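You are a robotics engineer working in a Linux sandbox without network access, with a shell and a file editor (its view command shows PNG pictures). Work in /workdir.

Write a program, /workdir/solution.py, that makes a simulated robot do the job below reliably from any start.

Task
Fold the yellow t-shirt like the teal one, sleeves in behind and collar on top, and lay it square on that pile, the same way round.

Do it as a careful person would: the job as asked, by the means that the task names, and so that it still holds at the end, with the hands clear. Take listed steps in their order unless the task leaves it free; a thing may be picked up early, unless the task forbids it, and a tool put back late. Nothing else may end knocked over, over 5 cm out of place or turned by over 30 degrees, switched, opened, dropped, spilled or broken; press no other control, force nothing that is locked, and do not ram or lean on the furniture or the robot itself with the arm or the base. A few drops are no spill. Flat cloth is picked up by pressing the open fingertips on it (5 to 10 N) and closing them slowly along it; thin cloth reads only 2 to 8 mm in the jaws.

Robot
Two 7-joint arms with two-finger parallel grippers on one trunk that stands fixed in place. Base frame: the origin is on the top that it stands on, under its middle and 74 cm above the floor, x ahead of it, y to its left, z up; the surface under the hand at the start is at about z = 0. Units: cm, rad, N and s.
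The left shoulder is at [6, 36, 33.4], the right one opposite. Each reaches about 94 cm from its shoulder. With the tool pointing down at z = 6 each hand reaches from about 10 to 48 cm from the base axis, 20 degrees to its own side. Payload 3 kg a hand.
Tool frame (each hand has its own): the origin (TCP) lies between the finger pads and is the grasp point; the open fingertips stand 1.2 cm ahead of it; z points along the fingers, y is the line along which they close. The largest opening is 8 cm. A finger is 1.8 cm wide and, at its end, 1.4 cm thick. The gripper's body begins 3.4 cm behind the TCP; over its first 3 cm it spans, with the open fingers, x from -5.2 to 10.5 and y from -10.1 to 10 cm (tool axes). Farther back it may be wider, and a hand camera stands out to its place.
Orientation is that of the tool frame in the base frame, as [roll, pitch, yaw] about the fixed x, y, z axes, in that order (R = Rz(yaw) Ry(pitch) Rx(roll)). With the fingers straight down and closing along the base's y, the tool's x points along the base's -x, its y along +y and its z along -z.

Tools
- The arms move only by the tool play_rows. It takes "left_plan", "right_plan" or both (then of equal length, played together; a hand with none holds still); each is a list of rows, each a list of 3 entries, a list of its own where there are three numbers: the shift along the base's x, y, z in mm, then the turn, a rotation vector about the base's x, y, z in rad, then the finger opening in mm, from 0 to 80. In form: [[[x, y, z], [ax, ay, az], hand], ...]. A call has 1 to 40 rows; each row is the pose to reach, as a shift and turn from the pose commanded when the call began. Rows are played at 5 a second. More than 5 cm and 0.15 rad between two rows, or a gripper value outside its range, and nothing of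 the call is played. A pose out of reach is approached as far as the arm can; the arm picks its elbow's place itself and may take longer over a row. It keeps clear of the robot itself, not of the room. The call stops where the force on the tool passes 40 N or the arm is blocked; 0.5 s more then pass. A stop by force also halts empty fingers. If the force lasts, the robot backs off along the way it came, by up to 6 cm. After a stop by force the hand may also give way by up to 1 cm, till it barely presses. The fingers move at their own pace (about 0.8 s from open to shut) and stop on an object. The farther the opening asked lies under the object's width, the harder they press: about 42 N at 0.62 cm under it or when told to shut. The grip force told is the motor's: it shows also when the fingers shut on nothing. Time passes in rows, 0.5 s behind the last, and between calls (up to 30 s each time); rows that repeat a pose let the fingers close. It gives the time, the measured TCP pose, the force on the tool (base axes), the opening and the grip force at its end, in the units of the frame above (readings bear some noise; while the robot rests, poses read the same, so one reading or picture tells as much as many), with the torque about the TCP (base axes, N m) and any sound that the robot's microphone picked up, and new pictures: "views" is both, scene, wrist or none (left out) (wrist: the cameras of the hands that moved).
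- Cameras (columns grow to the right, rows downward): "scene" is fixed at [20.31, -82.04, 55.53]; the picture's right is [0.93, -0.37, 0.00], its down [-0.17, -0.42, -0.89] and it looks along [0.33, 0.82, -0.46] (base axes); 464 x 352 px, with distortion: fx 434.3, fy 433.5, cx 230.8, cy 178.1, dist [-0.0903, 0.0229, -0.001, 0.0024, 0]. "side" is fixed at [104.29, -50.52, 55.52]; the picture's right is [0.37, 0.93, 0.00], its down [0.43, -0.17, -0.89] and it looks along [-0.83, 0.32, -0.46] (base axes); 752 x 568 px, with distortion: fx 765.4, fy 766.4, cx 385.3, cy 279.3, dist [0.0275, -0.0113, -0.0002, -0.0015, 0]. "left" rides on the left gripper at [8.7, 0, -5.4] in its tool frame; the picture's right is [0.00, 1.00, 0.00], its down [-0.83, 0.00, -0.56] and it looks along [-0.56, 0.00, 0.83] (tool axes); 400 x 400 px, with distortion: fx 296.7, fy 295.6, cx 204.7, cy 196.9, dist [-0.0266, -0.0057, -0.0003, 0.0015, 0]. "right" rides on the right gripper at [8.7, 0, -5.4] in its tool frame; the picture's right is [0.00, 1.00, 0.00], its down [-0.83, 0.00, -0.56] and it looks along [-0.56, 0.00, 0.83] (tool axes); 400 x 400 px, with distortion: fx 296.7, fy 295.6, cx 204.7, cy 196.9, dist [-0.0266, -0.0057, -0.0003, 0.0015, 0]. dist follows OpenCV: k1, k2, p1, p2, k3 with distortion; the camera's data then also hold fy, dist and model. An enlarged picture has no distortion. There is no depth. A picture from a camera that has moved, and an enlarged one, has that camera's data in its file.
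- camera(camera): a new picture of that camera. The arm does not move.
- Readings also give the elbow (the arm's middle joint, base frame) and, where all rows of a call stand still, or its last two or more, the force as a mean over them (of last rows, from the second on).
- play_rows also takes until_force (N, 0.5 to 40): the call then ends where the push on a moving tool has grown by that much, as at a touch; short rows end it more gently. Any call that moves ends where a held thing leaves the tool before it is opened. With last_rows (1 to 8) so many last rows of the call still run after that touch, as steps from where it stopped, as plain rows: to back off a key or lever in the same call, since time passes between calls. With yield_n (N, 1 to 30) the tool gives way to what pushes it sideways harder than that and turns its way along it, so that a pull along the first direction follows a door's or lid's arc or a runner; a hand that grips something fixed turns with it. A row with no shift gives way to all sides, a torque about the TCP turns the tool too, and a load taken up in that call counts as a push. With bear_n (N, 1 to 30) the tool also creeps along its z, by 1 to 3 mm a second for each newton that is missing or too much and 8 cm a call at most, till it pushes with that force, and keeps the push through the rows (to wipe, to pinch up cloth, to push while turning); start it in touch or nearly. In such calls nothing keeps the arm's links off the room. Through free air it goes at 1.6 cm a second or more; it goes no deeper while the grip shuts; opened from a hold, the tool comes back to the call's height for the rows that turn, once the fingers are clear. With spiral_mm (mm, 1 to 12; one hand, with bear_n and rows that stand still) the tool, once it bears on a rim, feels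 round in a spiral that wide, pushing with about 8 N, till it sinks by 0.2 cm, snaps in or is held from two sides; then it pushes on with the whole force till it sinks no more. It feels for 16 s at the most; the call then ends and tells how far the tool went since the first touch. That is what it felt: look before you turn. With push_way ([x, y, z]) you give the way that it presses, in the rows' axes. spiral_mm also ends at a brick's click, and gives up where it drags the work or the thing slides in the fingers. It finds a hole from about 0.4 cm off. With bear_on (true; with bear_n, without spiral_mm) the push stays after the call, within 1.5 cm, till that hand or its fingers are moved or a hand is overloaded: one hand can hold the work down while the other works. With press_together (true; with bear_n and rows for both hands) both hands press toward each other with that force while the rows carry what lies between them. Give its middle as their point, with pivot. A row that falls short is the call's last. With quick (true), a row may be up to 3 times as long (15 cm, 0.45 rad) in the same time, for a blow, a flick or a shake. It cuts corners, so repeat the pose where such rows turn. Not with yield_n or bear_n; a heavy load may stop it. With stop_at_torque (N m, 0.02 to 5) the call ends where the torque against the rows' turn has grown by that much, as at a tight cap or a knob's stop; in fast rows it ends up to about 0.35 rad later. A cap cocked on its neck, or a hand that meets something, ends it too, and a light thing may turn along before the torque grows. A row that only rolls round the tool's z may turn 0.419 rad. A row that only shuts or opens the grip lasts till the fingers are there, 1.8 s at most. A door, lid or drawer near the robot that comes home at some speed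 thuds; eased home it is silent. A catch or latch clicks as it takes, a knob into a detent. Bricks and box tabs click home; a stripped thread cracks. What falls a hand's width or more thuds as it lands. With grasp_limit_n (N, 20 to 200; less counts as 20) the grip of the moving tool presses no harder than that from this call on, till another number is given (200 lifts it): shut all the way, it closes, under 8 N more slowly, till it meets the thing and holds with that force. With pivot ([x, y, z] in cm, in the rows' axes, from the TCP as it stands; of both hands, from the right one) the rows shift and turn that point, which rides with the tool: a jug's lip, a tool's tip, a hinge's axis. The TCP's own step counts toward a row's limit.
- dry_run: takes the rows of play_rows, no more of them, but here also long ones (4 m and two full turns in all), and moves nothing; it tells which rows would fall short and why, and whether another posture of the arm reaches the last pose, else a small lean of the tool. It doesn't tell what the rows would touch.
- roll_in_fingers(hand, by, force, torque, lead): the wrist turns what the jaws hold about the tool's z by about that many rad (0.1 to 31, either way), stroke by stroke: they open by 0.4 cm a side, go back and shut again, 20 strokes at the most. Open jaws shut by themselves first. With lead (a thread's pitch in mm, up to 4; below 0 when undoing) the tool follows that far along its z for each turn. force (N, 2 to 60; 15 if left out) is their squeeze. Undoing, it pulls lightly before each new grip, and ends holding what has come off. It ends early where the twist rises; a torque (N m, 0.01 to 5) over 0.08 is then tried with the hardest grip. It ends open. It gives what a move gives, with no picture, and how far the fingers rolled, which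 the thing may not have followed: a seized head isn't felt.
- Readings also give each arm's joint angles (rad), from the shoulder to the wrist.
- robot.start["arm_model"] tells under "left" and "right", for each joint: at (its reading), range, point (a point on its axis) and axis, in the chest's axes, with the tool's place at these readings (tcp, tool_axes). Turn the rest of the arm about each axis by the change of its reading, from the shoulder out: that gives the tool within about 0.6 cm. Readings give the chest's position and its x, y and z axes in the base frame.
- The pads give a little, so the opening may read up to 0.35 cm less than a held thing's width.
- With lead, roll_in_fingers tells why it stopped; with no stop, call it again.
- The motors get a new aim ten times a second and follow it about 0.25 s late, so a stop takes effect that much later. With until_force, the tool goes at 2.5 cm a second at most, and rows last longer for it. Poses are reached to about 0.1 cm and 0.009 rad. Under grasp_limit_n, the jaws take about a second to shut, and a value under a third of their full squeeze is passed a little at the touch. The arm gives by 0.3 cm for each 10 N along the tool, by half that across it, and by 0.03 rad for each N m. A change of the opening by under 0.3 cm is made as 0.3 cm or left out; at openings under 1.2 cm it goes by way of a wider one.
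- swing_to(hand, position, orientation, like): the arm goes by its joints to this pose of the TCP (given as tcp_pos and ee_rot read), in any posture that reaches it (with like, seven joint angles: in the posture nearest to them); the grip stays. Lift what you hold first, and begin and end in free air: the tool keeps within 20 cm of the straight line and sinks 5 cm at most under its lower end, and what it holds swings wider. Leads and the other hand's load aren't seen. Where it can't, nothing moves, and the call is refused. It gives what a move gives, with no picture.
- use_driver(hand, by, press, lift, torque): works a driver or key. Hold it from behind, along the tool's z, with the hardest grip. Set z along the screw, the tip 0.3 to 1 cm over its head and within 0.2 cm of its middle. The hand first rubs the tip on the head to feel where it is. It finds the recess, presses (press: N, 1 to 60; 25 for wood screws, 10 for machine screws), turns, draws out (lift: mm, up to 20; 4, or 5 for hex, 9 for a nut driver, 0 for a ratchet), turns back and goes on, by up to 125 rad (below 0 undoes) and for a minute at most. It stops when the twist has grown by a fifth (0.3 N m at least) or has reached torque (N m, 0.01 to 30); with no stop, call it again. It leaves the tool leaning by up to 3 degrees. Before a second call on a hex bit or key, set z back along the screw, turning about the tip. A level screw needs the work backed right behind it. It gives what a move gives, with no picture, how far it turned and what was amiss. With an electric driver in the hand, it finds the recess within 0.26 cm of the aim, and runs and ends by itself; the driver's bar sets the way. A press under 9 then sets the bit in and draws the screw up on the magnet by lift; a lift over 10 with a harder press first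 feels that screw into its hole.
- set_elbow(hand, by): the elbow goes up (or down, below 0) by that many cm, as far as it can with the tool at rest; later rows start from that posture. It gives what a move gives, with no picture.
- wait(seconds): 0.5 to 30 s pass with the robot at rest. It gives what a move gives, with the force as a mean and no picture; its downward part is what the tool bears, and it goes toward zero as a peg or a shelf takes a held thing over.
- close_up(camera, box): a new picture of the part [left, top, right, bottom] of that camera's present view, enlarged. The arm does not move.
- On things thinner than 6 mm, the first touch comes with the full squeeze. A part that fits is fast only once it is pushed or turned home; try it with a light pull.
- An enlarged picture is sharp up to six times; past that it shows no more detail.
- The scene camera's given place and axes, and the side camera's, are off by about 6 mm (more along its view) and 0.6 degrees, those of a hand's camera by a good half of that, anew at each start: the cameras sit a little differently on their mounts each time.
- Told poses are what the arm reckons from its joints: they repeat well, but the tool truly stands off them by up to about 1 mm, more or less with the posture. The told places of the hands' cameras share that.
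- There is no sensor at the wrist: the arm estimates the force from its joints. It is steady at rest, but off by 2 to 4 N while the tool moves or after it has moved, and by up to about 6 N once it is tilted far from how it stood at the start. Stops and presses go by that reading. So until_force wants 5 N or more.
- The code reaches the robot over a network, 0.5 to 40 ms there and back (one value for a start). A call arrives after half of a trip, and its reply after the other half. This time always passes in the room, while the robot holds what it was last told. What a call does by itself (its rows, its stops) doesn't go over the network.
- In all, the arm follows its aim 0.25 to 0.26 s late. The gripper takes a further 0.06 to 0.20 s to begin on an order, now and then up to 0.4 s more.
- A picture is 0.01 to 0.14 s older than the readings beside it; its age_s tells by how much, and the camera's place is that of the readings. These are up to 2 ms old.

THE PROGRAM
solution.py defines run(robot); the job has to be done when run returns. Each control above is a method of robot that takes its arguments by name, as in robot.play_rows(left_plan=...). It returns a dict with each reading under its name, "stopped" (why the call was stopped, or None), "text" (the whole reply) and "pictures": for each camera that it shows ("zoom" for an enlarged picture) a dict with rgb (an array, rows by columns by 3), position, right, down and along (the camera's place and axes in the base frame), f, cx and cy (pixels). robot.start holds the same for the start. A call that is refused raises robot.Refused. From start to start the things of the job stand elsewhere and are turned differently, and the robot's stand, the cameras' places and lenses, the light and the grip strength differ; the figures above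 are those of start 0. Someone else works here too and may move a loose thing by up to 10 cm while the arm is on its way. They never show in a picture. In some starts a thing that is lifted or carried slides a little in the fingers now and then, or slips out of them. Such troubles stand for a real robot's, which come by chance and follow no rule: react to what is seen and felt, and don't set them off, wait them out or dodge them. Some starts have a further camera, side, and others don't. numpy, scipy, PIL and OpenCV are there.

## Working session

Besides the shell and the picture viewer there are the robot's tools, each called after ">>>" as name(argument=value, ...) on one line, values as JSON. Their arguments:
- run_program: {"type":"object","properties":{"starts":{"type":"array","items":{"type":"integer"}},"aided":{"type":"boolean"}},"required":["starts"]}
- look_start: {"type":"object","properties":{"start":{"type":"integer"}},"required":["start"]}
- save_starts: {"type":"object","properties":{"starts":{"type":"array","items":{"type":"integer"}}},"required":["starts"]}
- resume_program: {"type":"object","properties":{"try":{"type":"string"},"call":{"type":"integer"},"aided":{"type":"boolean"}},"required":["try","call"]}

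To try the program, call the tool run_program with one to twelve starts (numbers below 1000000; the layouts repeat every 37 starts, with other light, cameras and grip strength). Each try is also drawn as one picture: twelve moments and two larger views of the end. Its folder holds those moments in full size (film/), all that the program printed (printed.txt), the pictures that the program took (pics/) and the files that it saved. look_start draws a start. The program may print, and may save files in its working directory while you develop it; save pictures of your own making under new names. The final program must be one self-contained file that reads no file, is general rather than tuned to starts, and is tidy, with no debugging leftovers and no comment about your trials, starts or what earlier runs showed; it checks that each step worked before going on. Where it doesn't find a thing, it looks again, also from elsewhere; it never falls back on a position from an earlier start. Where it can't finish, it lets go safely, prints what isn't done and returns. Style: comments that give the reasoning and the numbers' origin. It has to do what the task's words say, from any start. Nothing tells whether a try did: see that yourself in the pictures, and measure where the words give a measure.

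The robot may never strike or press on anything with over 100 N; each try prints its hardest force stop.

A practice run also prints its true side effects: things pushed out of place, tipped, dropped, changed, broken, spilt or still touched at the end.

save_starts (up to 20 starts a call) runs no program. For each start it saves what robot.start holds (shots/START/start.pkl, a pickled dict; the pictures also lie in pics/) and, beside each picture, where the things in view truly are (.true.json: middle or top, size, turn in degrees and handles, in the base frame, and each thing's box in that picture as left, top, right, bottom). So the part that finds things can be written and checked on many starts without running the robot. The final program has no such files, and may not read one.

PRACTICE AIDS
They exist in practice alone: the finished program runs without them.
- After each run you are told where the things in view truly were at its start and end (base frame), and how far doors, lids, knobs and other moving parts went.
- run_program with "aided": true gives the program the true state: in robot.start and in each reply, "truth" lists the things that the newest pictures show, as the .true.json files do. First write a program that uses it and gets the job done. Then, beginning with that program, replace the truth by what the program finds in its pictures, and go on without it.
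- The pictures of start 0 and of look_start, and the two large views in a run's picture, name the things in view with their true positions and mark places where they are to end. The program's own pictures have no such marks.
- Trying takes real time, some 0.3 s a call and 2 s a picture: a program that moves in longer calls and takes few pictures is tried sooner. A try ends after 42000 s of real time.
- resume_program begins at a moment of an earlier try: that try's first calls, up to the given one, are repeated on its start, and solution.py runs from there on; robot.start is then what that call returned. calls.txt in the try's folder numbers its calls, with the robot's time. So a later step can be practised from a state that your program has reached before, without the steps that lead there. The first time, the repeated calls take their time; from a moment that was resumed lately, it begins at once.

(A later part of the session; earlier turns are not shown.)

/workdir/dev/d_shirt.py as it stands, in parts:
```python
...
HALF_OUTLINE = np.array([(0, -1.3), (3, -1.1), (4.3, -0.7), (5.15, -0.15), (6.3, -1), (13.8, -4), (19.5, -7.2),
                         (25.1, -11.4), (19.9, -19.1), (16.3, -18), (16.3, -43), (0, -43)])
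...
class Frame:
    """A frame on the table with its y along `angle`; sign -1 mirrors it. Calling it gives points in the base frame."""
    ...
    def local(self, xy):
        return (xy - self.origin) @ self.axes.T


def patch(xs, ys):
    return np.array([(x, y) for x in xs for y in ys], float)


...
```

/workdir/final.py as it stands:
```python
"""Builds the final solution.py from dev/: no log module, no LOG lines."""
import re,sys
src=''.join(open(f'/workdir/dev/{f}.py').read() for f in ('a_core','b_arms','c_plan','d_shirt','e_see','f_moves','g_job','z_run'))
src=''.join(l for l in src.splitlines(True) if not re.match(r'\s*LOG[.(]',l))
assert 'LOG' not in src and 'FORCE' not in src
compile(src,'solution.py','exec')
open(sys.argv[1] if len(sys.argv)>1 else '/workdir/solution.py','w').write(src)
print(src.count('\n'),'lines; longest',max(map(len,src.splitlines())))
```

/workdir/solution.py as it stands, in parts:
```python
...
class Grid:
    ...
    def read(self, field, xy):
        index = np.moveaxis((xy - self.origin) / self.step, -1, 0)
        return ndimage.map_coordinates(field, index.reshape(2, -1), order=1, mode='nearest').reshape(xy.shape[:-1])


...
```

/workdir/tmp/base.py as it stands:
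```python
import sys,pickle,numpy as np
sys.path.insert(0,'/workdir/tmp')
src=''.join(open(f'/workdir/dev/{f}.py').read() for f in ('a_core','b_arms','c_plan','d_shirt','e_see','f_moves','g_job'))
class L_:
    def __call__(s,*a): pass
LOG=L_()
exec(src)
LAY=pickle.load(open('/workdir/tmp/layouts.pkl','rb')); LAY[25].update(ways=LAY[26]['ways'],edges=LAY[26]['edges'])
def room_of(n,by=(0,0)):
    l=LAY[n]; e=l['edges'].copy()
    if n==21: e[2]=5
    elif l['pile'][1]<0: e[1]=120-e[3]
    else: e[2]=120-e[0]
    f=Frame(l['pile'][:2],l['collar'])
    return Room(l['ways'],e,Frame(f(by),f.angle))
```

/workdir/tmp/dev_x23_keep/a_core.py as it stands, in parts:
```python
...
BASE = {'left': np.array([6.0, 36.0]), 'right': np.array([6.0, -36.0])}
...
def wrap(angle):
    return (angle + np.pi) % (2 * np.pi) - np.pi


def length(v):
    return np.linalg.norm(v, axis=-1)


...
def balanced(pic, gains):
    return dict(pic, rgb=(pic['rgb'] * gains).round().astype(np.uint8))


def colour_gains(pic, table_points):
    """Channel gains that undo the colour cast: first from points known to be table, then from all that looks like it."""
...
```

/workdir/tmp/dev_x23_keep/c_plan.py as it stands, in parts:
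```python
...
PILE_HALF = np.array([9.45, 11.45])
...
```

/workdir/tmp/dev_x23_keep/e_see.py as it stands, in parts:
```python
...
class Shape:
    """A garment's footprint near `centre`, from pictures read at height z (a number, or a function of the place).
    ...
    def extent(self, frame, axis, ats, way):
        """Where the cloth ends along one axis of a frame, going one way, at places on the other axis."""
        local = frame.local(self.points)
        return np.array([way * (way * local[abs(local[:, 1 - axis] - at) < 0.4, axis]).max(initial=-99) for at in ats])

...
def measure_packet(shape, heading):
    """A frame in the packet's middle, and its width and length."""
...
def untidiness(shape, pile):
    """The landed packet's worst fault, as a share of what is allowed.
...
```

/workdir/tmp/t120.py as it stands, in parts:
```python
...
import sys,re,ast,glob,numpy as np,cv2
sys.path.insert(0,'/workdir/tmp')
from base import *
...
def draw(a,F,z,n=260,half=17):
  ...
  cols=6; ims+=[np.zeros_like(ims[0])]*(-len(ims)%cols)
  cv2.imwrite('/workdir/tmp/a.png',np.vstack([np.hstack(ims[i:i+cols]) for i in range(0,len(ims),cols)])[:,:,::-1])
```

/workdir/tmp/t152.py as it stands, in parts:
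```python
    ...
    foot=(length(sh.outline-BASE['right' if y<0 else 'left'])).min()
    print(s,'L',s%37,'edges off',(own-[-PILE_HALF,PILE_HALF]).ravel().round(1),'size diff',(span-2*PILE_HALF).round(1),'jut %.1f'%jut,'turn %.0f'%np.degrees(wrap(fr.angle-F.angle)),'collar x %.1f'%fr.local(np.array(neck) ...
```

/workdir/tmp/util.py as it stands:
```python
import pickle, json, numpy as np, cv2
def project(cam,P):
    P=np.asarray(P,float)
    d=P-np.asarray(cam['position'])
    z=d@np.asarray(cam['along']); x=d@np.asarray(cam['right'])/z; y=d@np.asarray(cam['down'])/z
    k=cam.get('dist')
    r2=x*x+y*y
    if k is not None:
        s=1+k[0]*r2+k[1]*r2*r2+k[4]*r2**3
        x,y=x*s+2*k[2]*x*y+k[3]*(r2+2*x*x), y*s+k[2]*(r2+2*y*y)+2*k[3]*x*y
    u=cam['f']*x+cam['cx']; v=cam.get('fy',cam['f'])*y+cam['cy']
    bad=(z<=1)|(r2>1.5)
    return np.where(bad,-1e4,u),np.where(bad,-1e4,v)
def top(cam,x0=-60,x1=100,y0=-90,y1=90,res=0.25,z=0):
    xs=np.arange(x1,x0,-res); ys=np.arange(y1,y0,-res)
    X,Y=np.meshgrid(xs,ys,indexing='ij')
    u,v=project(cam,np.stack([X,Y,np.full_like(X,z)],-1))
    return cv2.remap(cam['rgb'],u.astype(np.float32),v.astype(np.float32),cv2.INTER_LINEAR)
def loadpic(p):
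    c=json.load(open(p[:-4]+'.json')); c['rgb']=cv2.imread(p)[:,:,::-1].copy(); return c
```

```bash
cd /workdir && cat > tmp/t156.py <<'EOF'
import sys,glob,numpy as np,cv2
sys.path.insert(0,'/workdir/tmp')
from t120 import *
T={285079:((24.3,-48.0,-29),(23.8,-49.6),(29.0,-39.9)),278165:((25.1,-43.9,-31),(23.8,-45.6),(29.6,-34.5)),876918:((24.4,-43.0,-32),(22.9,-45.0),(29.2,-35.3)),
629240:((25.2,-42.9,-35),(24.3,-44.2),(31.4,-34.5)),669691:((29.4,-49.4,-35),(28.8,-50.3),(36.2,-39.9)),500999:((27.4,-45.2,-34),(26.6,-47.4),(33.2,-37.8)),
574390:((43.2,11.4,40),(44.0,10.0),(35.0,18.1)),308912:((25.2,-44.1,-33),(25.3,-45.5),(32.6,-35.2)),23758:((25.9,-46.0,-41),(25.3,-46.9),(33.4,-38.1)),
256620:((35.3,-52.3,-36),(33.8,-53.4),(41.0,-43.4)),310440:((52.8,26.7,59),(54.0,26.2),(44.5,34.1)),67299:((29.1,-47.4,-37),(29.1,-48.3),(37.7,-39.2))}
H={285079:(24.1,-49.0,-39),278165:(26.3,-44.9,-42),876918:(25.7,-44.0,-43),629240:(25.7,-44.0,-43),669691:(29.2,-49.1,-38),500999:(27.0,-46.5,-45),574390:(43.6,10.8,43),308912:(26.3,-44.9,-42),23758:(26.1,-46.5,-44),256620:(34.8,-52.2,-40),310440:(52.2,26.6,55),67299:(29.0,-47.3,-39)}
ims=[]
for s,((x,y,yaw),mid,neck) in T.items():
    F=Frame((x,y),np.radians(yaw+90)); home=Frame(H[s][:2],np.radians(H[s][2]+90))
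    fs=sorted(g for g in glob.glob(f'/workdir/runs/035_start{s}/pics/*.png') if 'left' in g or 'right' in g)
    a=util.loadpic(fs[-1]); im,px=draw(a,F,5.7,n=330,half=18)
    for p in (mid,neck): cv2.circle(im,px(F.local(np.array(p))),3,(255,0,255),-1)
    cv2.putText(im,str(s),(3,14),0,0.5,(255,255,255)); ims.append(im)
    a0=util.loadpic([f for f in fs if f[-8:]==fs[-1][-8:]][1])
    side=1 if 'left' in fs[-1] else -1
    a=balanced(a,colour_gains(a0,np.pad(patch(range(16),side*np.arange(9,23)),((0,0),(0,1)))))
    sh=Shape([a],F.origin,5.5)
    own=np.percentile(F.local(sh.outline),(1,99),axis=0)
    fr,span=measure_packet(sh,F.angle)
    ats=np.outer(span[::-1]/2-1,np.linspace(-1,1,30))
    sides=np.array([way*sh.extent(fr,ax,ats[ax],way) for ax in (0,1) for way in (1,-1)]); sides[2]-=np.interp(abs(ats[1]),*HALF_OUTLINE[:6].T)
    jut=(sides.max(1)-np.percentile(sides,70,axis=1)).max()
    foot=(length(sh.outline-BASE['right' if y<0 else 'left'])).min()
    print(s,'L',s%37,'edges off',(own-[-PILE_HALF,PILE_HALF]).ravel().round(1),'size diff',(span-2*PILE_HALF).round(1),'jut %.1f'%jut,'turn %.0f'%np.degrees(wrap(fr.angle-F.angle)),'collar x %.1f'%fr.local(np.array(neck))[0],'| pile moved',home.local(F.origin).round(1),yaw-H[s][2],'| to axis %.1f'%foot,'untidy %.2f'%untidiness(sh,F))
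cv2.imwrite('/workdir/tmp/a.png',np.vstack([np.hstack(ims[i:i+4]) for i in range(0,12,4)])[:,:,::-1])
EOF
python tmp/t156.py
```

```text
285079 L 31 edges off [ 0.  -0.1  0.2 -0.7] size diff [ 0.3 -0.8] jut 0.7 turn 3 collar x 0.3 | pile moved [-0.5  0.9] 10 | to axis 12.7 untidy 0.45
278165 L 36 edges off [-0.5 -1.2  0.6 -0.1] size diff [1.1 1.2] jut 0.5 turn 4 collar x -0.2 | pile moved [-1.6 -0.1] 11 | to axis 11.1 untidy 0.46
876918 L 18 edges off [-0.3 -1.7  0.3 -1.8] size diff [0.7 0.1] jut 0.6 turn -0 collar x 0.0 | pile moved [-1.6 -0.2] 11 | to axis 9.9 untidy 0.75
629240 L 18 edges off [-0.3 -0.7 -0.4 -0.6] size diff [-0.   0.1] jut 0.5 turn -1 collar x 0.5 | pile moved [-1.1  0.5] 8 | to axis 10.5 untidy 0.33
669691 L 28 edges off [-0.7  0.7  0.2  0.6] size diff [0.9 0.5] jut 0.9 turn 3 collar x 1.0 | pile moved [ 0.3 -0.1] 3 | to axis 17.4 untidy 0.57
500999 L 19 edges off [ 0.3 -0.5 -0.3 -0.5] size diff [-0.6  0.1] jut 0.6 turn 3 collar x 0.9 | pile moved [-0.6  1.2] 11 | to axis 14.8 untidy 0.41
574390 L 2 edges off [ 0.1  0.4  0.6 -0.3] size diff [ 0.6 -0.7] jut 0.8 turn -0 collar x -2.2 | pile moved [0.1 0.7] -3 | to axis 32.3 untidy 0.54
308912 L 36 edges off [ 0.6 -0.3  1.   0.5] size diff [0.2 1.3] jut 0.4 turn 5 collar x 1.3 | pile moved [-1.4 -0.1] 9 | to axis 13.0 untidy 0.63
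23758 L 4 edges off [-0.2 -0.4 -0.1  0.2] size diff [0.1 0.8] jut 0.5 turn 1 collar x 0.7 | pile moved [-0.5  0.2] 3 | to axis 12.8 untidy 0.31
256620 L 25 edges off [-1.  -1.  -1.1 -0.6] size diff [-0.1  0.8] jut 0.5 turn 2 collar x 0.6 | pile moved [0.4 0.2] 4 | to axis 23.7 untidy 0.49
310440 L 10 edges off [ 1.2  0.5  0.1 -0.1] size diff [-1.  -0.6] jut 0.6 turn -1 collar x 1.2 | pile moved [ 0.4 -0.4] 4 | to axis 36.2 untidy 0.51
67299 L 33 edges off [0.1 0.1 1.5 0.4] size diff [1.4 0.6] jut 0.8 turn -2 collar x 0.6 | pile moved [ 0.1 -0. ] 2 | to axis 16.7 untidy 0.61
```

View /workdir/tmp/a.png

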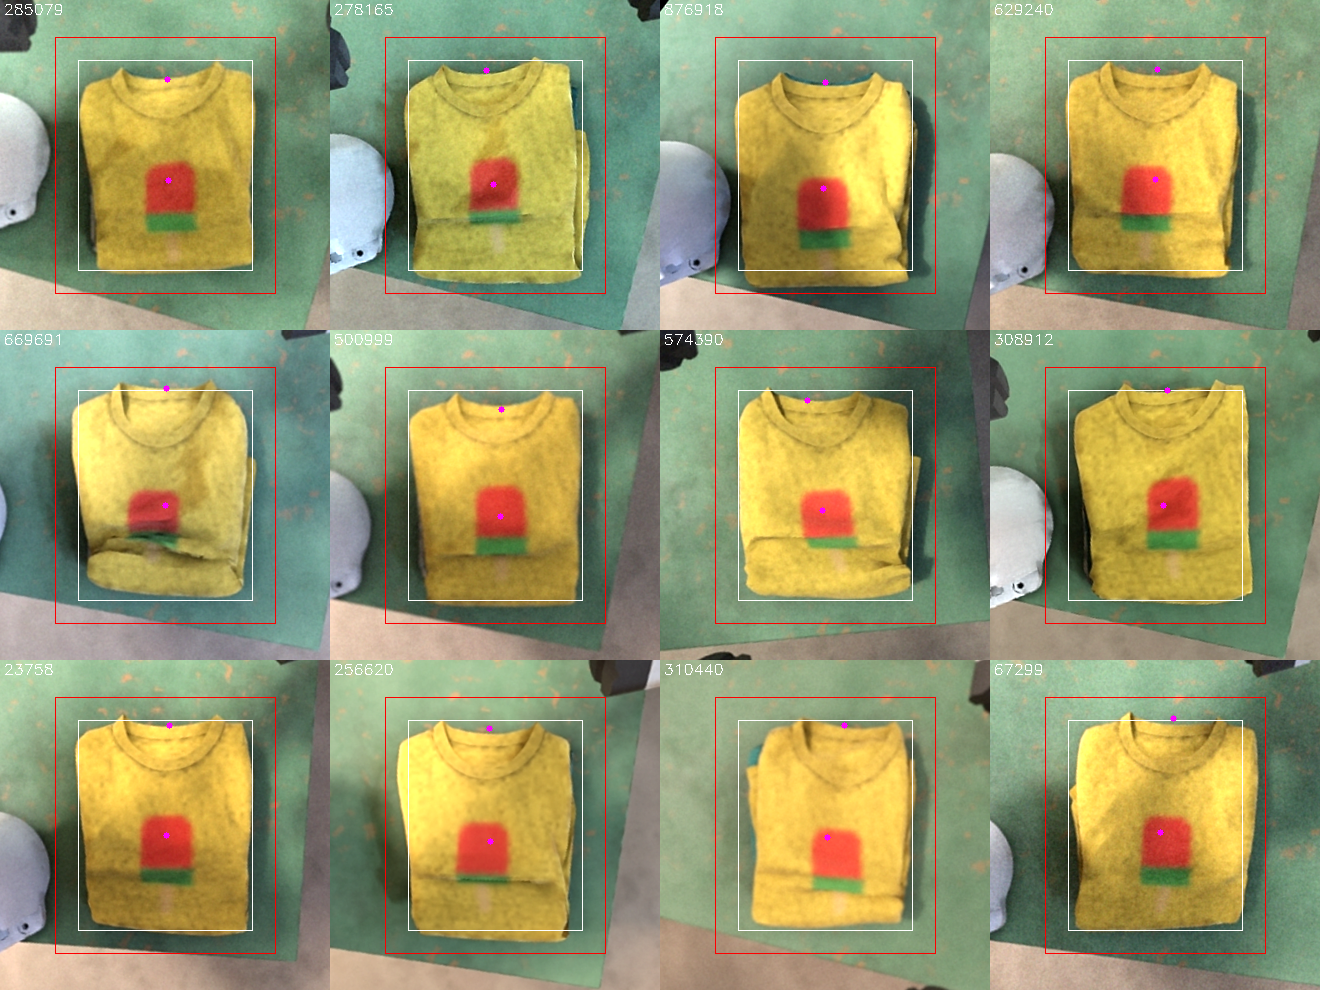

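```bash
cd /workdir && python final.py && wc -l solution.py && cp solution.py tmp/final_x24.py && cp -r dev tmp/dev_x24 && diff tmp/final_x23b.py solution.py
for d in runs/035_start{629240,669691,500999,308912,310440,285079}; do echo "== $d"; grep -n -i "force\|stopped\|SETBACK" $d/log.txt | cut -c1-220 | head -8; done
```

```text
2031 lines; longest 125
2031 solution.py
707,708c707,708
<     The hands stop 1.35 cm early, as the held fold rolls on when it is let go; the aim is turned by 0.03 rad against
<     the way in which the packet settles.
---
>     The hands stop 1.7 cm early, as the held fold rolls on when it is let go. The aim is turned by 0.03 rad, and lies
>     0.4 cm towards the right hand, against the way in which the packet settles.
712,713c712,713
<     rows += [1.35 - hang / 2, PILE_TOP]
<     aim = Frame(room.pile.origin, room.pile.angle - 0.03)
---
>     rows += [1.7 - hang / 2, PILE_TOP]
>     aim = Frame(room.pile([0.4 * SIDE[corner_hand(room)], 0]), room.pile.angle - 0.03)
736c736,737
<         # it turns the pile; it leaves that line only as a last resort, to get further from the column.
---
>         # it turns the pile, and leaning fingers touch about 2 cm beside the TCP. The other two places leave that line,
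>         # to get further from the column.
740,741c741,742
<             way = np.sign(stance.sideways)
<             asides = {way + np.clip(-20 * direction(by) @ across, -5, 5): 0.5, -1.5 * way: 16.5}
---
>             way, steer = np.sign(stance.sideways), np.clip(-20 * direction(by) @ across, -5, 5)
>             asides = {2 * way + steer: 0.4, way + steer: 3.2, -1.5 * way: 19.2}
1543,1545c1544,1546
< LAST_FRESH_START = 800
< TIME_LIMIT = 1200
< MOST_STEPS = 200
---
> LAST_FRESH_START = 1200
> TIME_LIMIT = 1700
> MOST_STEPS = 280
1919c1920
<         limit = 0.92 if self.arms.reading['time_s'] < LAST_FRESH_START / 2 else 1
---
>         limit = 0.92 if self.arms.reading['time_s'] < LAST_FRESH_START / 3 else 1
== runs/035_start629240
43:m15 t=69.2 real=1107 rows=11 l:[40.6, 22.7, 37.0, -0.7, 0.0, 0.0] F[3.7, -2.9, -0.4] w0.39 e5 q[0.6,-0.6,-0.2,2.5,-0.1,1.2,-0.2] r:[76.8, -8.3, 37.0, 2.4, 0.3, 0.1] F[-3.8, 0.5, 1.9] w0.27 e0 q[0.4,0.5,-0.0,1.4,0.0,1.
81:m36 t=126.3 real=2468 rows=8 l:[40.6, 22.7, 37.0, -0.7, 0.0, 0.0] F[0.2, -0.6, -1.1] w0.27 e4 q[0.6,-0.6,-0.2,2.5,-0.1,1.2,-0.2] r:[76.9, -8.3, 37.0, 2.4, 0.3, 0.1] F[-3.0, -0.8, -0.1] w0.35 e0 q[0.3,0.5,0.0,1.4,-0.0,
106:SETBACK the cloth slipped out of the fingers 
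123:m58 t=182.8 real=4090 rows=12 l:[40.7, 24.5, 37.0, -0.7, -0.0, -0.0] F[1.4, -1.3, 1.1] w0.35 e3 q[0.5,-0.6,-0.1,2.5,-0.1,1.2,-0.3] r:[77.1, -6.4, 37.0, 2.4, 0.3, 0.1] F[-3.6, -1.6, 0.8] w0.31 e1 q[0.5,0.5,-0.1,1.3,0.
157:m76 t=226.2 real=4813 rows=7 l:[40.4, 22.6, 36.9, -0.7, -0.0, 0.0] F[0.1, 0.2, -0.4] w0.31 e5 q[0.6,-0.6,-0.2,2.5,-0.1,1.2,-0.2] r:[76.8, -8.3, 36.9, 2.4, 0.3, 0.1] F[-2.6, -1.2, 0.9] w0.43 e0 q[0.4,0.5,0.0,1.4,0.0,1
188:m90 t=262.6 real=5073 rows=17 l:[44.3, -12.2, 1.9, -3.3, -0.3, 0.0] F[0.6, 1.3, 3.5] w0.27 ERR51.8 e2 q[0.7,0.8,0.1,1.7,0.1,0.9,-2.5] r:[22.7, -9.3, 1.6, -0.1, -0.2, 0.0] F[-0.5, 0.0, 6.3] w0.31 ERR44.3 e3 q[1.1,0.3,
214:m101 t=291.0 real=5351 rows=4 l:[30.6, 3.8, 1.6, -2.1, -0.1, -0.1] F[-0.5, 0.9, 1.1] w0.27 e0 q[0.8,0.4,0.2,2.6,0.6,0.1,-1.7] r:[17.3, -20.0, 1.7, 1.1, -0.3, -0.5] F[2.6, 3.0, 6.6] w0.35 e1 q[0.9,0.2,0.0,2.9,-0.1,0.5
217:m103 t=297.1 real=5437 rows=4 l:[68.7, -6.4, 46.9, -1.9, 0.2, -0.2] F[-1.1, -3.5, -1.8] w0.27 e0 q[0.6,0.5,-0.0,1.1,0.0,1.2,-1.3] r:[58.3, -36.1, 47.0, 1.2, -0.0, 0.0] F[1.6, 2.2, -0.4] w0.35 e3 q[0.7,-0.2,-0.7,1.9,-
== runs/035_start669691
43:m15 t=73.9 real=1233 rows=10 l:[40.5, 24.7, 37.0, -0.7, -0.0, -0.0] F[1.0, -2.0, 0.2] w0.38 e3 q[0.5,-0.6,-0.1,2.5,-0.1,1.2,-0.3] r:[77.0, -6.4, 37.0, 2.4, 0.3, 0.1] F[0.3, 2.6, -2.5] w0.26 e0 q[0.4,0.5,0.0,1.3,-0.0,1
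92:m38 t=129.7 real=2251 rows=8 l:[68.0, -8.0, 46.8, -1.9, 0.3, -0.2] F[-0.8, -3.3, -1.4] w0.32 ERR1.9 e3 q[0.3,0.5,0.4,1.3,-0.2,1.1,-1.2] r:[58.8, -34.4, 46.9, 1.2, -0.0, -0.0] F[0.0, 6.6, -3.5] w0.19 ERR1.9 e1 q[0.5,-0
116:m49 t=158.1 real=2603 rows=4 l:[54.3, -9.3, 1.5, -2.9, 0.0, 0.0] F[-0.4, 1.1, 2.2] w0.29 e0 q[0.7,0.8,0.0,1.7,-0.0,0.6,-2.1] r:[18.4, -0.0, 1.5, -0.2, -0.0, -0.0] F[-1.0, 0.8, 1.3] w1.54 e1 q[1.2,0.4,0.0,2.7,-0.1,0.1
120:m52 t=162.1 real=2733 rows=4 r:[19.7, -0.2, 1.6, -0.2, 0.0, 0.0] F[-0.2, 2.8, -1.3] w2.59 e1 q[1.2,0.4,0.0,2.7,-0.1,0.1,1.5] {'bear_n': 8, 'push_way': [0, 0, -1]} stopped in row 3 (right hand): the force on the tool 
124:m55 t=168.5 real=2990 rows=4 r:[20.9, -0.6, 1.5, -0.2, -0.0, -0.0] F[-1.4, 2.1, 4.1] w0.45 e1 q[1.1,0.4,0.0,2.7,-0.1,0.1,1.5] {'bear_n': 8, 'push_way': [0, 0, -1]} stopped in row 3 (right hand): the force on the tool
== runs/035_start500999
43:m15 t=69.0 real=1155 rows=10 l:[40.6, 24.7, 37.0, -0.7, -0.0, 0.0] F[1.0, -1.3, 0.0] w0.45 e4 q[0.5,-0.6,-0.2,2.5,-0.1,1.2,-0.3] r:[77.0, -6.4, 37.0, 2.4, 0.3, 0.1] F[-1.7, 0.2, -0.1] w0.25 e0 q[0.4,0.5,0.0,1.3,-0.0,1
89:m36 t=128.1 real=2217 rows=4 l:[30.5, 8.1, 1.5, -2.0, 0.0, 0.0] F[-0.6, 2.1, 6.1] w0.42 e1 q[0.8,0.4,0.0,2.8,-0.2,0.0,-1.1] r:[19.0, -14.8, 1.7, 1.1, -0.1, -0.3] F[1.3, 2.6, 15.2] w0.28 e1 q[0.9,0.2,0.0,2.9,-0.2,0.3,0
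92:m38 t=134.1 real=2364 rows=6 l:[68.5, -4.9, 47.1, -1.9, 0.2, -0.2] F[-1.5, -2.4, 0.7] w0.39 ERR0.6 e1 q[0.5,0.5,0.1,1.2,-0.0,1.2,-1.3] r:[58.4, -33.6, 47.1, 1.2, 0.0, 0.0] F[1.9, 2.9, -0.9] w0.28 e2 q[0.6,-0.1,-0.6,1.
== runs/035_start308912
43:m15 t=75.1 real=1083 rows=11 l:[40.5, 22.7, 37.0, -0.7, -0.0, -0.0] F[-1.2, -0.2, -0.9] w0.33 e5 q[0.6,-0.6,-0.2,2.5,-0.1,1.2,-0.2] r:[76.9, -8.3, 37.0, 2.4, 0.3, 0.1] F[-3.2, 0.3, -2.2] w0.24 e1 q[0.3,0.5,0.1,1.4,-0.
145:m71 t=222.7 real=3333 rows=10 r:[27.0, -43.9, 2.1, -2.3, 0.1, 0.5] F[-1.9, 0.0, -1.2] w0.0 ERR3.4 e2 q[-1.0,0.2,0.5,2.9,1.1,0.4,0.6]  stopped in row 10 (right hand): the force on the tool passed its limit at 40 N (th
== runs/035_start310440
77:m23 t=94.8 real=1339 rows=11 l:[72.2, 35.4, 37.0, -1.9, 0.0, -0.0] F[2.5, -2.2, 0.3] w0.26 e6 q[-0.6,0.4,0.7,1.5,-0.3,1.3,-1.7] r:[55.8, -9.7, 37.1, 1.2, 0.0, -0.0] F[-0.4, 0.4, -1.1] w0.35 e0 q[0.7,0.0,-0.2,1.9,-0.0,
163:m63 t=215.1 real=3664 rows=7 l:[74.4, 29.1, 37.0, -2.1, 0.0, -0.0] F[-0.3, -1.2, -0.1] w0.2 e12 q[2.5,-0.7,-2.0,1.3,-0.7,1.5,-1.7] r:[50.5, -12.3, 37.0, 1.0, 0.0, 0.0] F[-0.7, 1.7, -1.7] w0.31 e1 q[0.7,-0.2,-0.2,2.2,
186:m75 t=250.4 real=4385 rows=7 l:[49.8, 39.2, 47.1, -1.0, -0.0, -0.0] F[5.0, -4.8, -0.3] w0.37 e4 q[-0.4,-0.4,0.3,2.1,0.1,1.4,-1.2] r:[65.0, 12.0, 47.0, 2.1, 0.2, 0.2] F[-2.6, 6.3, 0.1] w0.26 e0 q[0.7,0.5,-0.0,1.0,0.0,
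219:m91 t=289.1 real=4855 rows=6 l:[3.1, 14.3, 47.0, -1.4, -0.0, 0.0] F[2.9, -5.9, -0.2] w0.42 e11 q[1.3,-1.1,0.2,2.5,0.2,1.7,0.1] r:[23.0, -9.3, 46.9, 2.3, -0.0, 0.0] F[-3.0, 3.8, -2.3] w0.33 e8 q[0.7,-0.8,0.2,2.4,0.2,1
282:m110 t=340.0 real=5486 rows=9 l:[74.6, 29.2, 37.0, -2.1, -0.0, -0.0] F[0.6, -0.4, -0.1] w0.24 e2 q[0.2,0.4,-0.2,1.4,0.1,1.3,-2.0] r:[50.5, -12.4, 37.0, 1.0, 0.0, -0.0] F[1.0, 1.6, -1.7] w0.29 e1 q[0.6,-0.2,-0.1,2.2,-
353:m139 t=426.9 real=6358 rows=7 l:[50.2, 38.5, 46.9, -1.5, 0.0, 0.0] F[2.8, -4.3, -1.1] w0.37 ERR0.9 e11 q[0.8,-0.5,-0.7,2.1,-0.3,1.5,-1.3] r:[64.4, 13.0, 46.8, 2.1, 0.3, 0.2] F[-2.0, 3.8, -0.6] w0.35 ERR1.0 e0 q[0.7,0
394:m161 t=482.9 real=6886 rows=4 l:[29.6, 28.0, 1.7, -1.4, -0.1, 0.4] F[0.4, 0.5, 3.3] w0.46 e5 q[0.2,0.2,0.1,2.9,-1.1,0.5,-0.0] r:[18.2, -2.6, 1.4, 1.2, 0.0, -0.0] F[1.3, 0.0, 8.4] w0.37 e1 q[1.2,0.3,-0.0,2.8,-0.2,0.0,
== runs/035_start285079
43:SETBACK the cloth slipped out of the fingers 
60:m25 t=103.6 real=2076 rows=12 l:[49.7, 15.5, 37.0, -0.9, 0.0, 0.0] F[0.3, -1.1, -1.1] w0.27 e1 q[0.6,-0.2,-0.2,2.2,-0.0,1.1,-0.4] r:[80.2, -21.4, 37.2, 2.3, 0.3, 0.1] F[-1.4, 2.7, -1.3] w0.3 e1 q[0.3,0.5,-0.1,1.4,0.1,
```

```bash
cd /workdir && python - <<'EOF'
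import glob,cv2,numpy as np
ims=[]
for s in (669691,574390,310440,23758):
    z=sorted(glob.glob(f'runs/035_start{s}/pics/*zoom*.png'))
    print(s,[x.split('/')[-1] for x in z])
    row=[cv2.resize(cv2.imread(f),(480,360)) for f in z[-2:]]
    while len(row)<2: row.append(np.zeros((360,480,3),np.uint8))
    cv2.putText(row[0],str(s),(5,20),0,0.7,(255,255,255),2)
    ims.append(np.vstack(row))
cv2.imwrite('tmp/b.png',np.hstack(ims))
EOF
for d in runs/035_start*; do grep -n "passed its limit" $d/log.txt | sed -E 's/q\[[^]]*\]//g' | cut -c1-420 | sed "s|^|${d#runs/035_} |"; done; for s in 285079 629240; do echo == $s; grep -B4 -A3 "SETBACK" runs/035_start$s/log.txt | sed -E 's/q\[[^]]*\]//g' | cut -c1-260; done
```

```text
669691 ['161_zoom.png', '163_zoom.png']
574390 ['199_zoom.png', '201_zoom.png']
310440 ['328_zoom.png', '330_zoom.png']
23758 ['140_zoom.png', '142_zoom.png']
start308912 145:m71 t=222.7 real=3333 rows=10 r:[27.0, -43.9, 2.1, -2.3, 0.1, 0.5] F[-1.9, 0.0, -1.2] w0.0 ERR3.4 e2   stopped in row 10 (right hand): the force on the tool passed its limit at 40 N (the readings are from after the stop); the commanded pose is now the measured one
start310440 394:m161 t=482.9 real=6886 rows=4 l:[29.6, 28.0, 1.7, -1.4, -0.1, 0.4] F[0.4, 0.5, 3.3] w0.46 e5  r:[18.2, -2.6, 1.4, 1.2, 0.0, -0.0] F[1.3, 0.0, 8.4] w0.37 e1  {'bear_n': 8, 'push_way': [0, 0, -1]} stopped in row 3 (right hand): the force on the tool passed its limit at 40 N (the readings are from after the stop); the commanded pose is now the measured one
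start500999 89:m36 t=128.1 real=2217 rows=4 l:[30.5, 8.1, 1.5, -2.0, 0.0, 0.0] F[-0.6, 2.1, 6.1] w0.42 e1  r:[19.0, -14.8, 1.7, 1.1, -0.1, -0.3] F[1.3, 2.6, 15.2] w0.28 e1  {'bear_n': 8, 'push_way': [0, 0, -1]} stopped in row 3 (right hand): the force on the tool passed its limit at 40 N (the readings are from after the stop); the commanded pose is now the measured one
start629240 188:m90 t=262.6 real=5073 rows=17 l:[44.3, -12.2, 1.9, -3.3, -0.3, 0.0] F[0.6, 1.3, 3.5] w0.27 ERR51.8 e2  r:[22.7, -9.3, 1.6, -0.1, -0.2, 0.0] F[-0.5, 0.0, 6.3] w0.31 ERR44.3 e3   stopped in row 1 (right hand): the force on the tool passed its limit at 40 N (the readings are from after the stop); the commanded pose is now the measured one
start629240 214:m101 t=291.0 real=5351 rows=4 l:[30.6, 3.8, 1.6, -2.1, -0.1, -0.1] F[-0.5, 0.9, 1.1] w0.27 e0  r:[17.3, -20.0, 1.7, 1.1, -0.3, -0.5] F[2.6, 3.0, 6.6] w0.35 e1  {'bear_n': 8, 'push_way': [0, 0, -1]} stopped in row 3 (right hand): the force on the tool passed its limit at 40 N (the readings are from after the stop); the commanded pose is now the measured one
start669691 116:m49 t=158.1 real=2603 rows=4 l:[54.3, -9.3, 1.5, -2.9, 0.0, 0.0] F[-0.4, 1.1, 2.2] w0.29 e0  r:[18.4, -0.0, 1.5, -0.2, -0.0, -0.0] F[-1.0, 0.8, 1.3] w1.54 e1  {'bear_n': 8, 'push_way': [0, 0, -1]} stopped in row 3 (right hand): the force on the tool passed its limit at 40 N (the readings are from after the stop); the commanded pose is now the measured one
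start669691 120:m52 t=162.1 real=2733 rows=4 r:[19.7, -0.2, 1.6, -0.2, 0.0, 0.0] F[-0.2, 2.8, -1.3] w2.59 e1  {'bear_n': 8, 'push_way': [0, 0, -1]} stopped in row 3 (right hand): the force on the tool passed its limit at 40 N (the readings are from after the stop); the commanded pose is now the measured one
start669691 124:m55 t=168.5 real=2990 rows=4 r:[20.9, -0.6, 1.5, -0.2, -0.0, -0.0] F[-1.4, 2.1, 4.1] w0.45 e1  {'bear_n': 8, 'push_way': [0, 0, -1]} stopped in row 3 (right hand): the force on the tool passed its limit at 40 N (the readings are from after the stop); the commanded pose is now the measured one
== 285079
m12 t=61.6 real=878 rows=4 l:[26.5, -11.8, 1.9, -0.8, 0.0, -0.0] F[1.1, -1.2, 5.6] w3.0 e0   
m13 t=67.7 real=1046 rows=4 l:[26.6, -11.7, 1.8, -0.8, -0.0, -0.0] F[1.4, 0.6, 8.3] w0.15 e0  {'bear_n': 8, 'push_way': [0, 0, -1]} 
WIDE [29.86, -32.44] 220 -1 sleeve hand right laycost 0.0
m14 t=71.5 real=1120 rows=16 l:[54.0, 10.4, 36.7, -0.9, -0.0, -0.0] F[2.0, -0.4, 1.0] w0.0 e0  r:[76.3, -16.1, 37.0, 2.3, 0.0, 0.0] F[-1.5, 1.0, -1.5] w0.3 e1   
SETBACK the cloth slipped out of the fingers 
m15 t=72.6 real=1140 rows=1 l:[53.9, 10.4, 36.7, -0.9, -0.0, 0.0] F[0.7, -0.2, 0.6] w3.21 e0   
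m16 t=73.8 real=1160 rows=3 l:[53.9, 10.3, 48.8, -0.9, -0.0, 0.0] F[1.5, 0.4, -0.4] w8.01 e0   
m17 t=76.3 real=1202 rows=swing l:[36.5, 45.5, 42.0, -0.5, 0.0, -0.0] F[1.2, 0.8, 0.4] w8.01 e0   
== 629240
m45 t=146.5 real=2740 rows=4 l:[48.3, -8.5, 1.6, -1.4, -0.0, 0.0] F[-0.7, 0.5, 0.6] w3.0 e1  r:[51.2, -30.4, 1.6, 2.2, 0.0, -0.0] F[1.0, -0.8, 0.8] w3.0 e0   
m46 t=152.6 real=2973 rows=4 l:[48.4, -8.7, 1.4, -1.4, 0.0, -0.0] F[-0.9, -0.6, 8.2] w0.43 e1  r:[51.3, -30.4, 1.4, 2.2, 0.0, -0.0] F[-1.3, -1.2, 7.9] w0.16 e0  {'bear_n': 8, 'push_way': [0, 0, -1]} 
END LAY shoulders [28.27, -9.0] 150 drag 11
m47 t=155.9 real=3106 rows=14 l:[62.7, -15.6, 43.7, -2.1, 0.2, -0.2] F[0.1, 1.0, 0.3] w0.35 e1  r:[51.6, -35.7, 43.8, 1.5, -0.0, 0.0] F[-0.8, -1.3, -0.4] w0.04 e0   
SETBACK the cloth slipped out of the fingers 
m48 t=157.1 real=3134 rows=1 r:[51.6, -35.7, 43.8, 1.5, -0.0, 0.0] F[-0.8, -1.1, -1.2] w3.24 e0   
m49 t=158.7 real=3167 rows=3 r:[51.6, -35.8, 55.7, 1.6, -0.0, 0.0] F[-0.6, -1.0, -0.2] w8.0 e0   
m50 t=160.6 real=3203 rows=swing r:[36.6, -45.4, 42.0, 0.5, 0.0, -0.0] F[-0.5, -2.2, 0.2] w8.0 e0   
```

View /workdir/tmp/b.png

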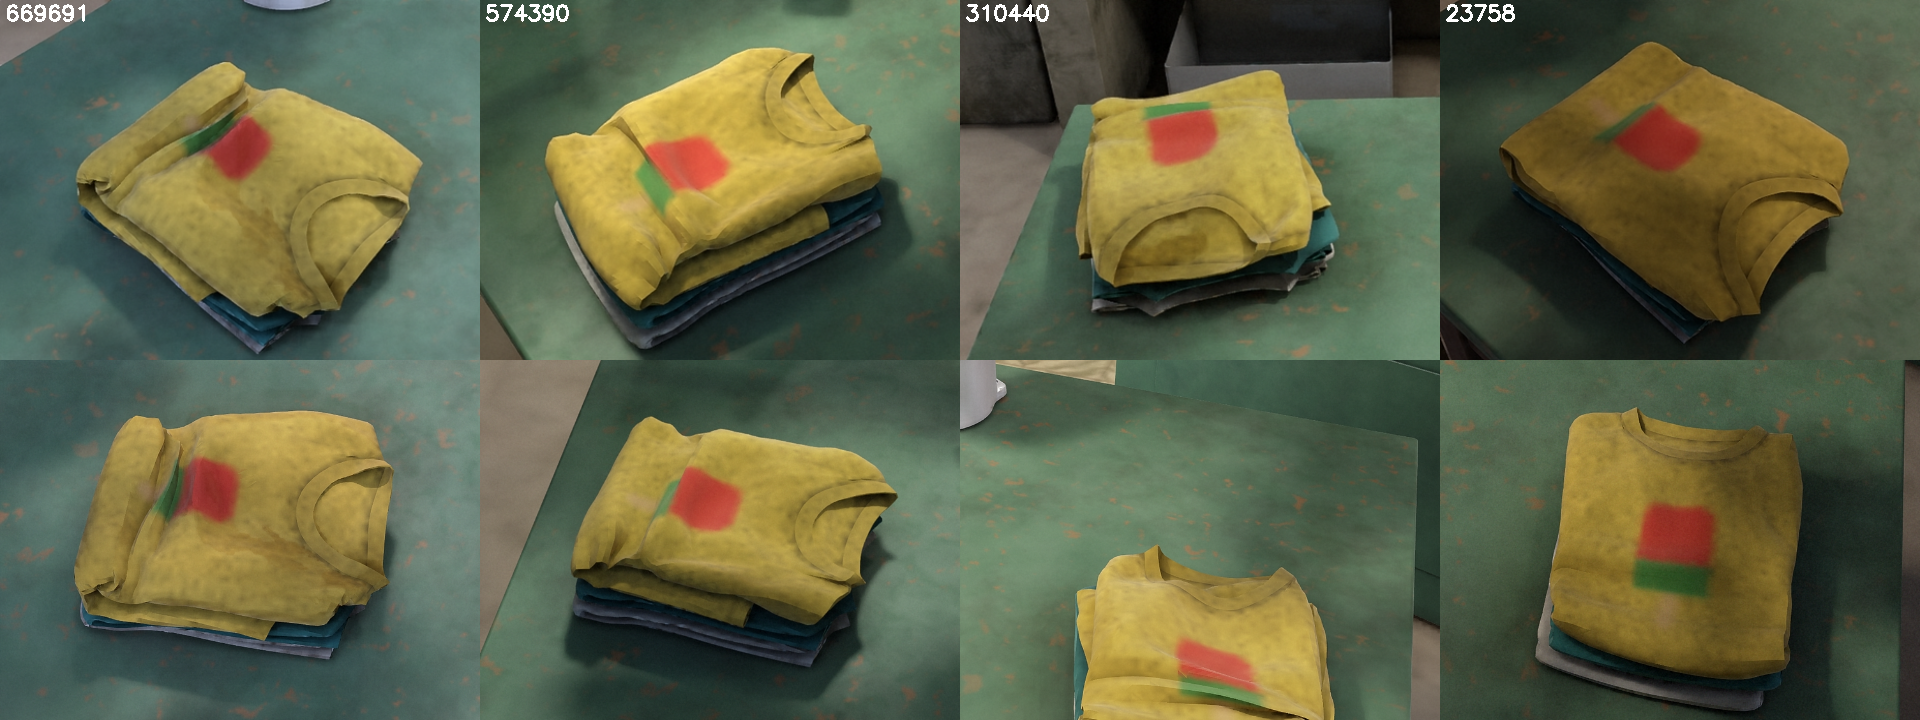

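```bash
cd /workdir && cat final.py | head -50; python - <<'EOF'
import ast,difflib
def norm(path):
    t=ast.parse(open(path).read())
    class S(ast.NodeTransformer):
        def visit_Expr(s,n):
            return None if ast.unparse(n).startswith('LOG') else n
    return ast.unparse(S().visit(t)).splitlines()
a,b=norm('runs/035_start23758/solution.py'),norm('solution.py')
for tag,i1,i2,j1,j2 in difflib.SequenceMatcher(None,a,b,autojunk=False).get_opcodes():
    if tag!='equal':
        print(tag,i2-i1,j2-j1); print('   -',*[l.strip()[:110] for l in a[i1:i2] if l.strip()][:3],sep='\n     '); print('   +',*[l.strip()[:110] for l in b[j1:j2] if l.strip()][:4],sep='\n     ')
EOF
echo ---; grep -nE "LOG|open\(|pickle|truth|imwrite|\btrial|earlier run|start [0-9]" solution.py; grep -n "^import\|^from\|print(" solution.py; tail -8 solution.py; sed -n 1,30p tmp/mock.py; head -20 dev/air.py
```

```text
"""Builds the final solution.py from dev/: no log module, no LOG lines."""
import re,sys
src=''.join(open(f'/workdir/dev/{f}.py').read() for f in ('a_core','b_arms','c_plan','d_shirt','e_see','f_moves','g_job','z_run'))
src=''.join(l for l in src.splitlines(True) if not re.match(r'\s*LOG[.(]',l))
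assert 'LOG' not in src and 'FORCE' not in src
compile(src,'solution.py','exec')
open(sys.argv[1] if len(sys.argv)>1 else '/workdir/solution.py','w').write(src)
print(src.count('\n'),'lines; longest',max(map(len,src.splitlines())))
delete 42 0
   -
     import os, time, json
     class Log:
     def __init__(s):
   +
delete 30 0
   -
     def _picture(self, camera):
     LOG.last = self.robot.camera(camera=camera)
     return LOG.last['pictures'][camera]
   +
replace 7 1
   -
     global CAP
     CAP = 160 * 60
     try:
   +
     Job(robot).run()
---
17:import collections
18:import itertools
19:import re
21:import cv2
22:import numpy as np
23:from scipy import ndimage, optimize
24:from scipy.spatial.transform import Rotation
968:def is_print(rgb, saturation=0.3):
975:    return is_yellow(rgb) | is_print(rgb, 0.55)
1014:        on_print = sum(grid.sample(p, is_print(p['rgb']), self.z) for p in pics) > 0.5
2025:            print('Not done:', why)
2027:                print('Not done: the pile is not back in its place')
        except Lost as why:
            print('Not done:', why)
            if self.room and not self.tidy_up():
                print('Not done: the pile is not back in its place')


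def run(robot):
    Job(robot).run()
import sys,os,pickle,time,numpy as np,cv2
from scipy.spatial.transform import Rotation as R
sys.path.insert(0,'/workdir')
L=pickle.load(open('/workdir/tmp/layouts.pkl','rb')); L[25].update(ways=L[26]['ways'],edges=L[26]['edges'])
class Refused(Exception): pass
class Mock:
    Refused=Refused; mock=True
    def __init__(s,n,sol):
        s.sol=sol; d=pickle.load(open(f'/workdir/shots/{n%37}/start.pkl','rb')); s.l=L[n%37]; s.t=0
        s.e=s.l['edges'].copy()
        if n%37==21: s.e[2]=5
        elif s.l['pile'][1]<0: s.e[1]=120-s.e[3]
        else: s.e[2]=120-s.e[0]
        s.p={h:np.array(d[h+'_tcp_pos']) for h in('left','right')}; s.r={h:R.from_euler('xyz',d[h+'_ee_rot']) for h in s.p}; s.w={h:8.0 for h in s.p}
        s.poly=np.array(s.l['heap']['corners'])[:,:2]; s.start=d
    def pic(s,h):
        M=s.r[h].as_matrix(); c=dict(position=s.p[h]+M@[8.7,0,-5.4],right=M@[0,1,0],down=M@[-.829,0,-.56],along=M@[-.56,0,.829],f=296.7,cx=200,cy=200)
        v,u=np.indices((400,400)); d=c['along']+((u-c['cx'])/c['f'])[...,None]*c['right']+((v-c['cy'])/c['f'])[...,None]*c['down']
        P=(c['position']+d*(-c['position'][2]/np.minimum(d[...,2:],-1e-3)))[...,:2]
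        im=np.zeros((400,400,3),np.uint8); im[:]=(120,100,80); im[(P@s.l['ways'].T<s.e).all(-1)]=(90,120,95)
        def fill(poly,z,col):
            Q=(c['position']+d*((z-c['position'][2])/np.minimum(d[...,2:],-1e-3)))[...,:2]
            m=np.zeros((1600,1600),np.uint8); cv2.fillPoly(m,[np.int32(np.round((np.array(poly)+80)*10))],1)
            q=((Q+80)*10).astype(np.float32); im[cv2.remap(m,q[...,0],q[...,1],cv2.INTER_NEAREST)>0]=col
        fill(s.sol.Frame(s.l['pile'],s.l['collar'])(s.sol.PILE_OUTLINE),4,(40,120,125)); fill(s.poly,0.3,(190,160,50))
        return dict(c,rgb=im)
    def reply(s,cams=()):
        o=dict(time_s=s.t,stopped=None,text='',pictures={h:s.pic(h) for h in cams})
        for h in s.p: o.update({h+'_tcp_pos':s.p[h].round(2).tolist(),h+'_ee_rot':s.r[h].as_euler('xyz').tolist(),h+'_width':s.w[h],h+'_force':[0,0,0],h+'_elbow':[0,0,0]})
        return o


# ---- practice only: a virtual shirt, to test the arms' motions without waking the cloth ----
import sys
def _stack():
    fr=sys._getframe(1); names={}
    while fr: names.setdefault(fr.f_code.co_name,fr.f_locals); fr=fr.f_back
    return names
class Virtual:
    poly=None; red=None; n=0; job=None
def _pic(arms,h):
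    p=arms.now(h); M=attitude(p).as_matrix(); room=Virtual.job.room
    c=dict(position=p[:3]+M@[8.7,0,-5.4],right=M@[0,1,0],down=M@[-.829,0,-.56],along=M@[-.56,0,.829],f=296.7,cx=200,cy=200)
    v,u=np.indices((400,400)); d=c['along']+((u-c['cx'])/c['f'])[...,None]*c['right']+((v-c['cy'])/c['f'])[...,None]*c['down']
    im=np.zeros((400,400,3),np.uint8); im[:]=(90,120,95)
    def fill(poly,z,col,where=None):
        Q=(c['position']+d*((z-c['position'][2])/np.minimum(d[...,2:],-1e-3)))[...,:2]
        m=np.zeros((1000,1000),np.uint8); cv2.fillPoly(m,[np.int32(np.round((np.array(poly)+90)*5*8))],1,shift=3)
        q=((Q+90)*5).astype(np.float32); hit=cv2.remap(m,q[...,0],q[...,1],cv2.INTER_NEAREST)>0
        if where: hit&=where(Q)
```

```bash
cd /workdir && grep -n "solution" tmp/mock.py; mkdir -p tmp/cleanmock && cat solution.py dev/log.py dev/air.py > tmp/cleanmock/solution.py && sed "s|sys.path.insert(0,'/workdir')|sys.path.insert(0,'/workdir/tmp/cleanmock')|; s|/workdir/solution.py|/workdir/tmp/cleanmock/solution.py|" tmp/mock.py > tmp/mock_clean.py && (OMP_NUM_THREADS=1 timeout 250 python tmp/mock_clean.py 31 > tmp/m1.txt 2>&1 & OMP_NUM_THREADS=1 timeout 250 python tmp/mock_clean.py 2 > tmp/m2.txt 2>&1; wait); for f in tmp/m1.txt tmp/m2.txt; do tail -n 5 $f | cut -c1-300; done; cmp solution.py tmp/final_x24.py && echo "solution.py is the clean file"
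```

```text
52:    sys.modules.pop('solution',None); import solution
53:    m=Mock(n,solution); t=time.time(); solution.run(m); print(n,'sim',round(m.t),'cpu',round(time.time()-t,1))
31 sim 185 cpu 29.7
2 sim 215 cpu 68.3
solution.py is the clean file
```

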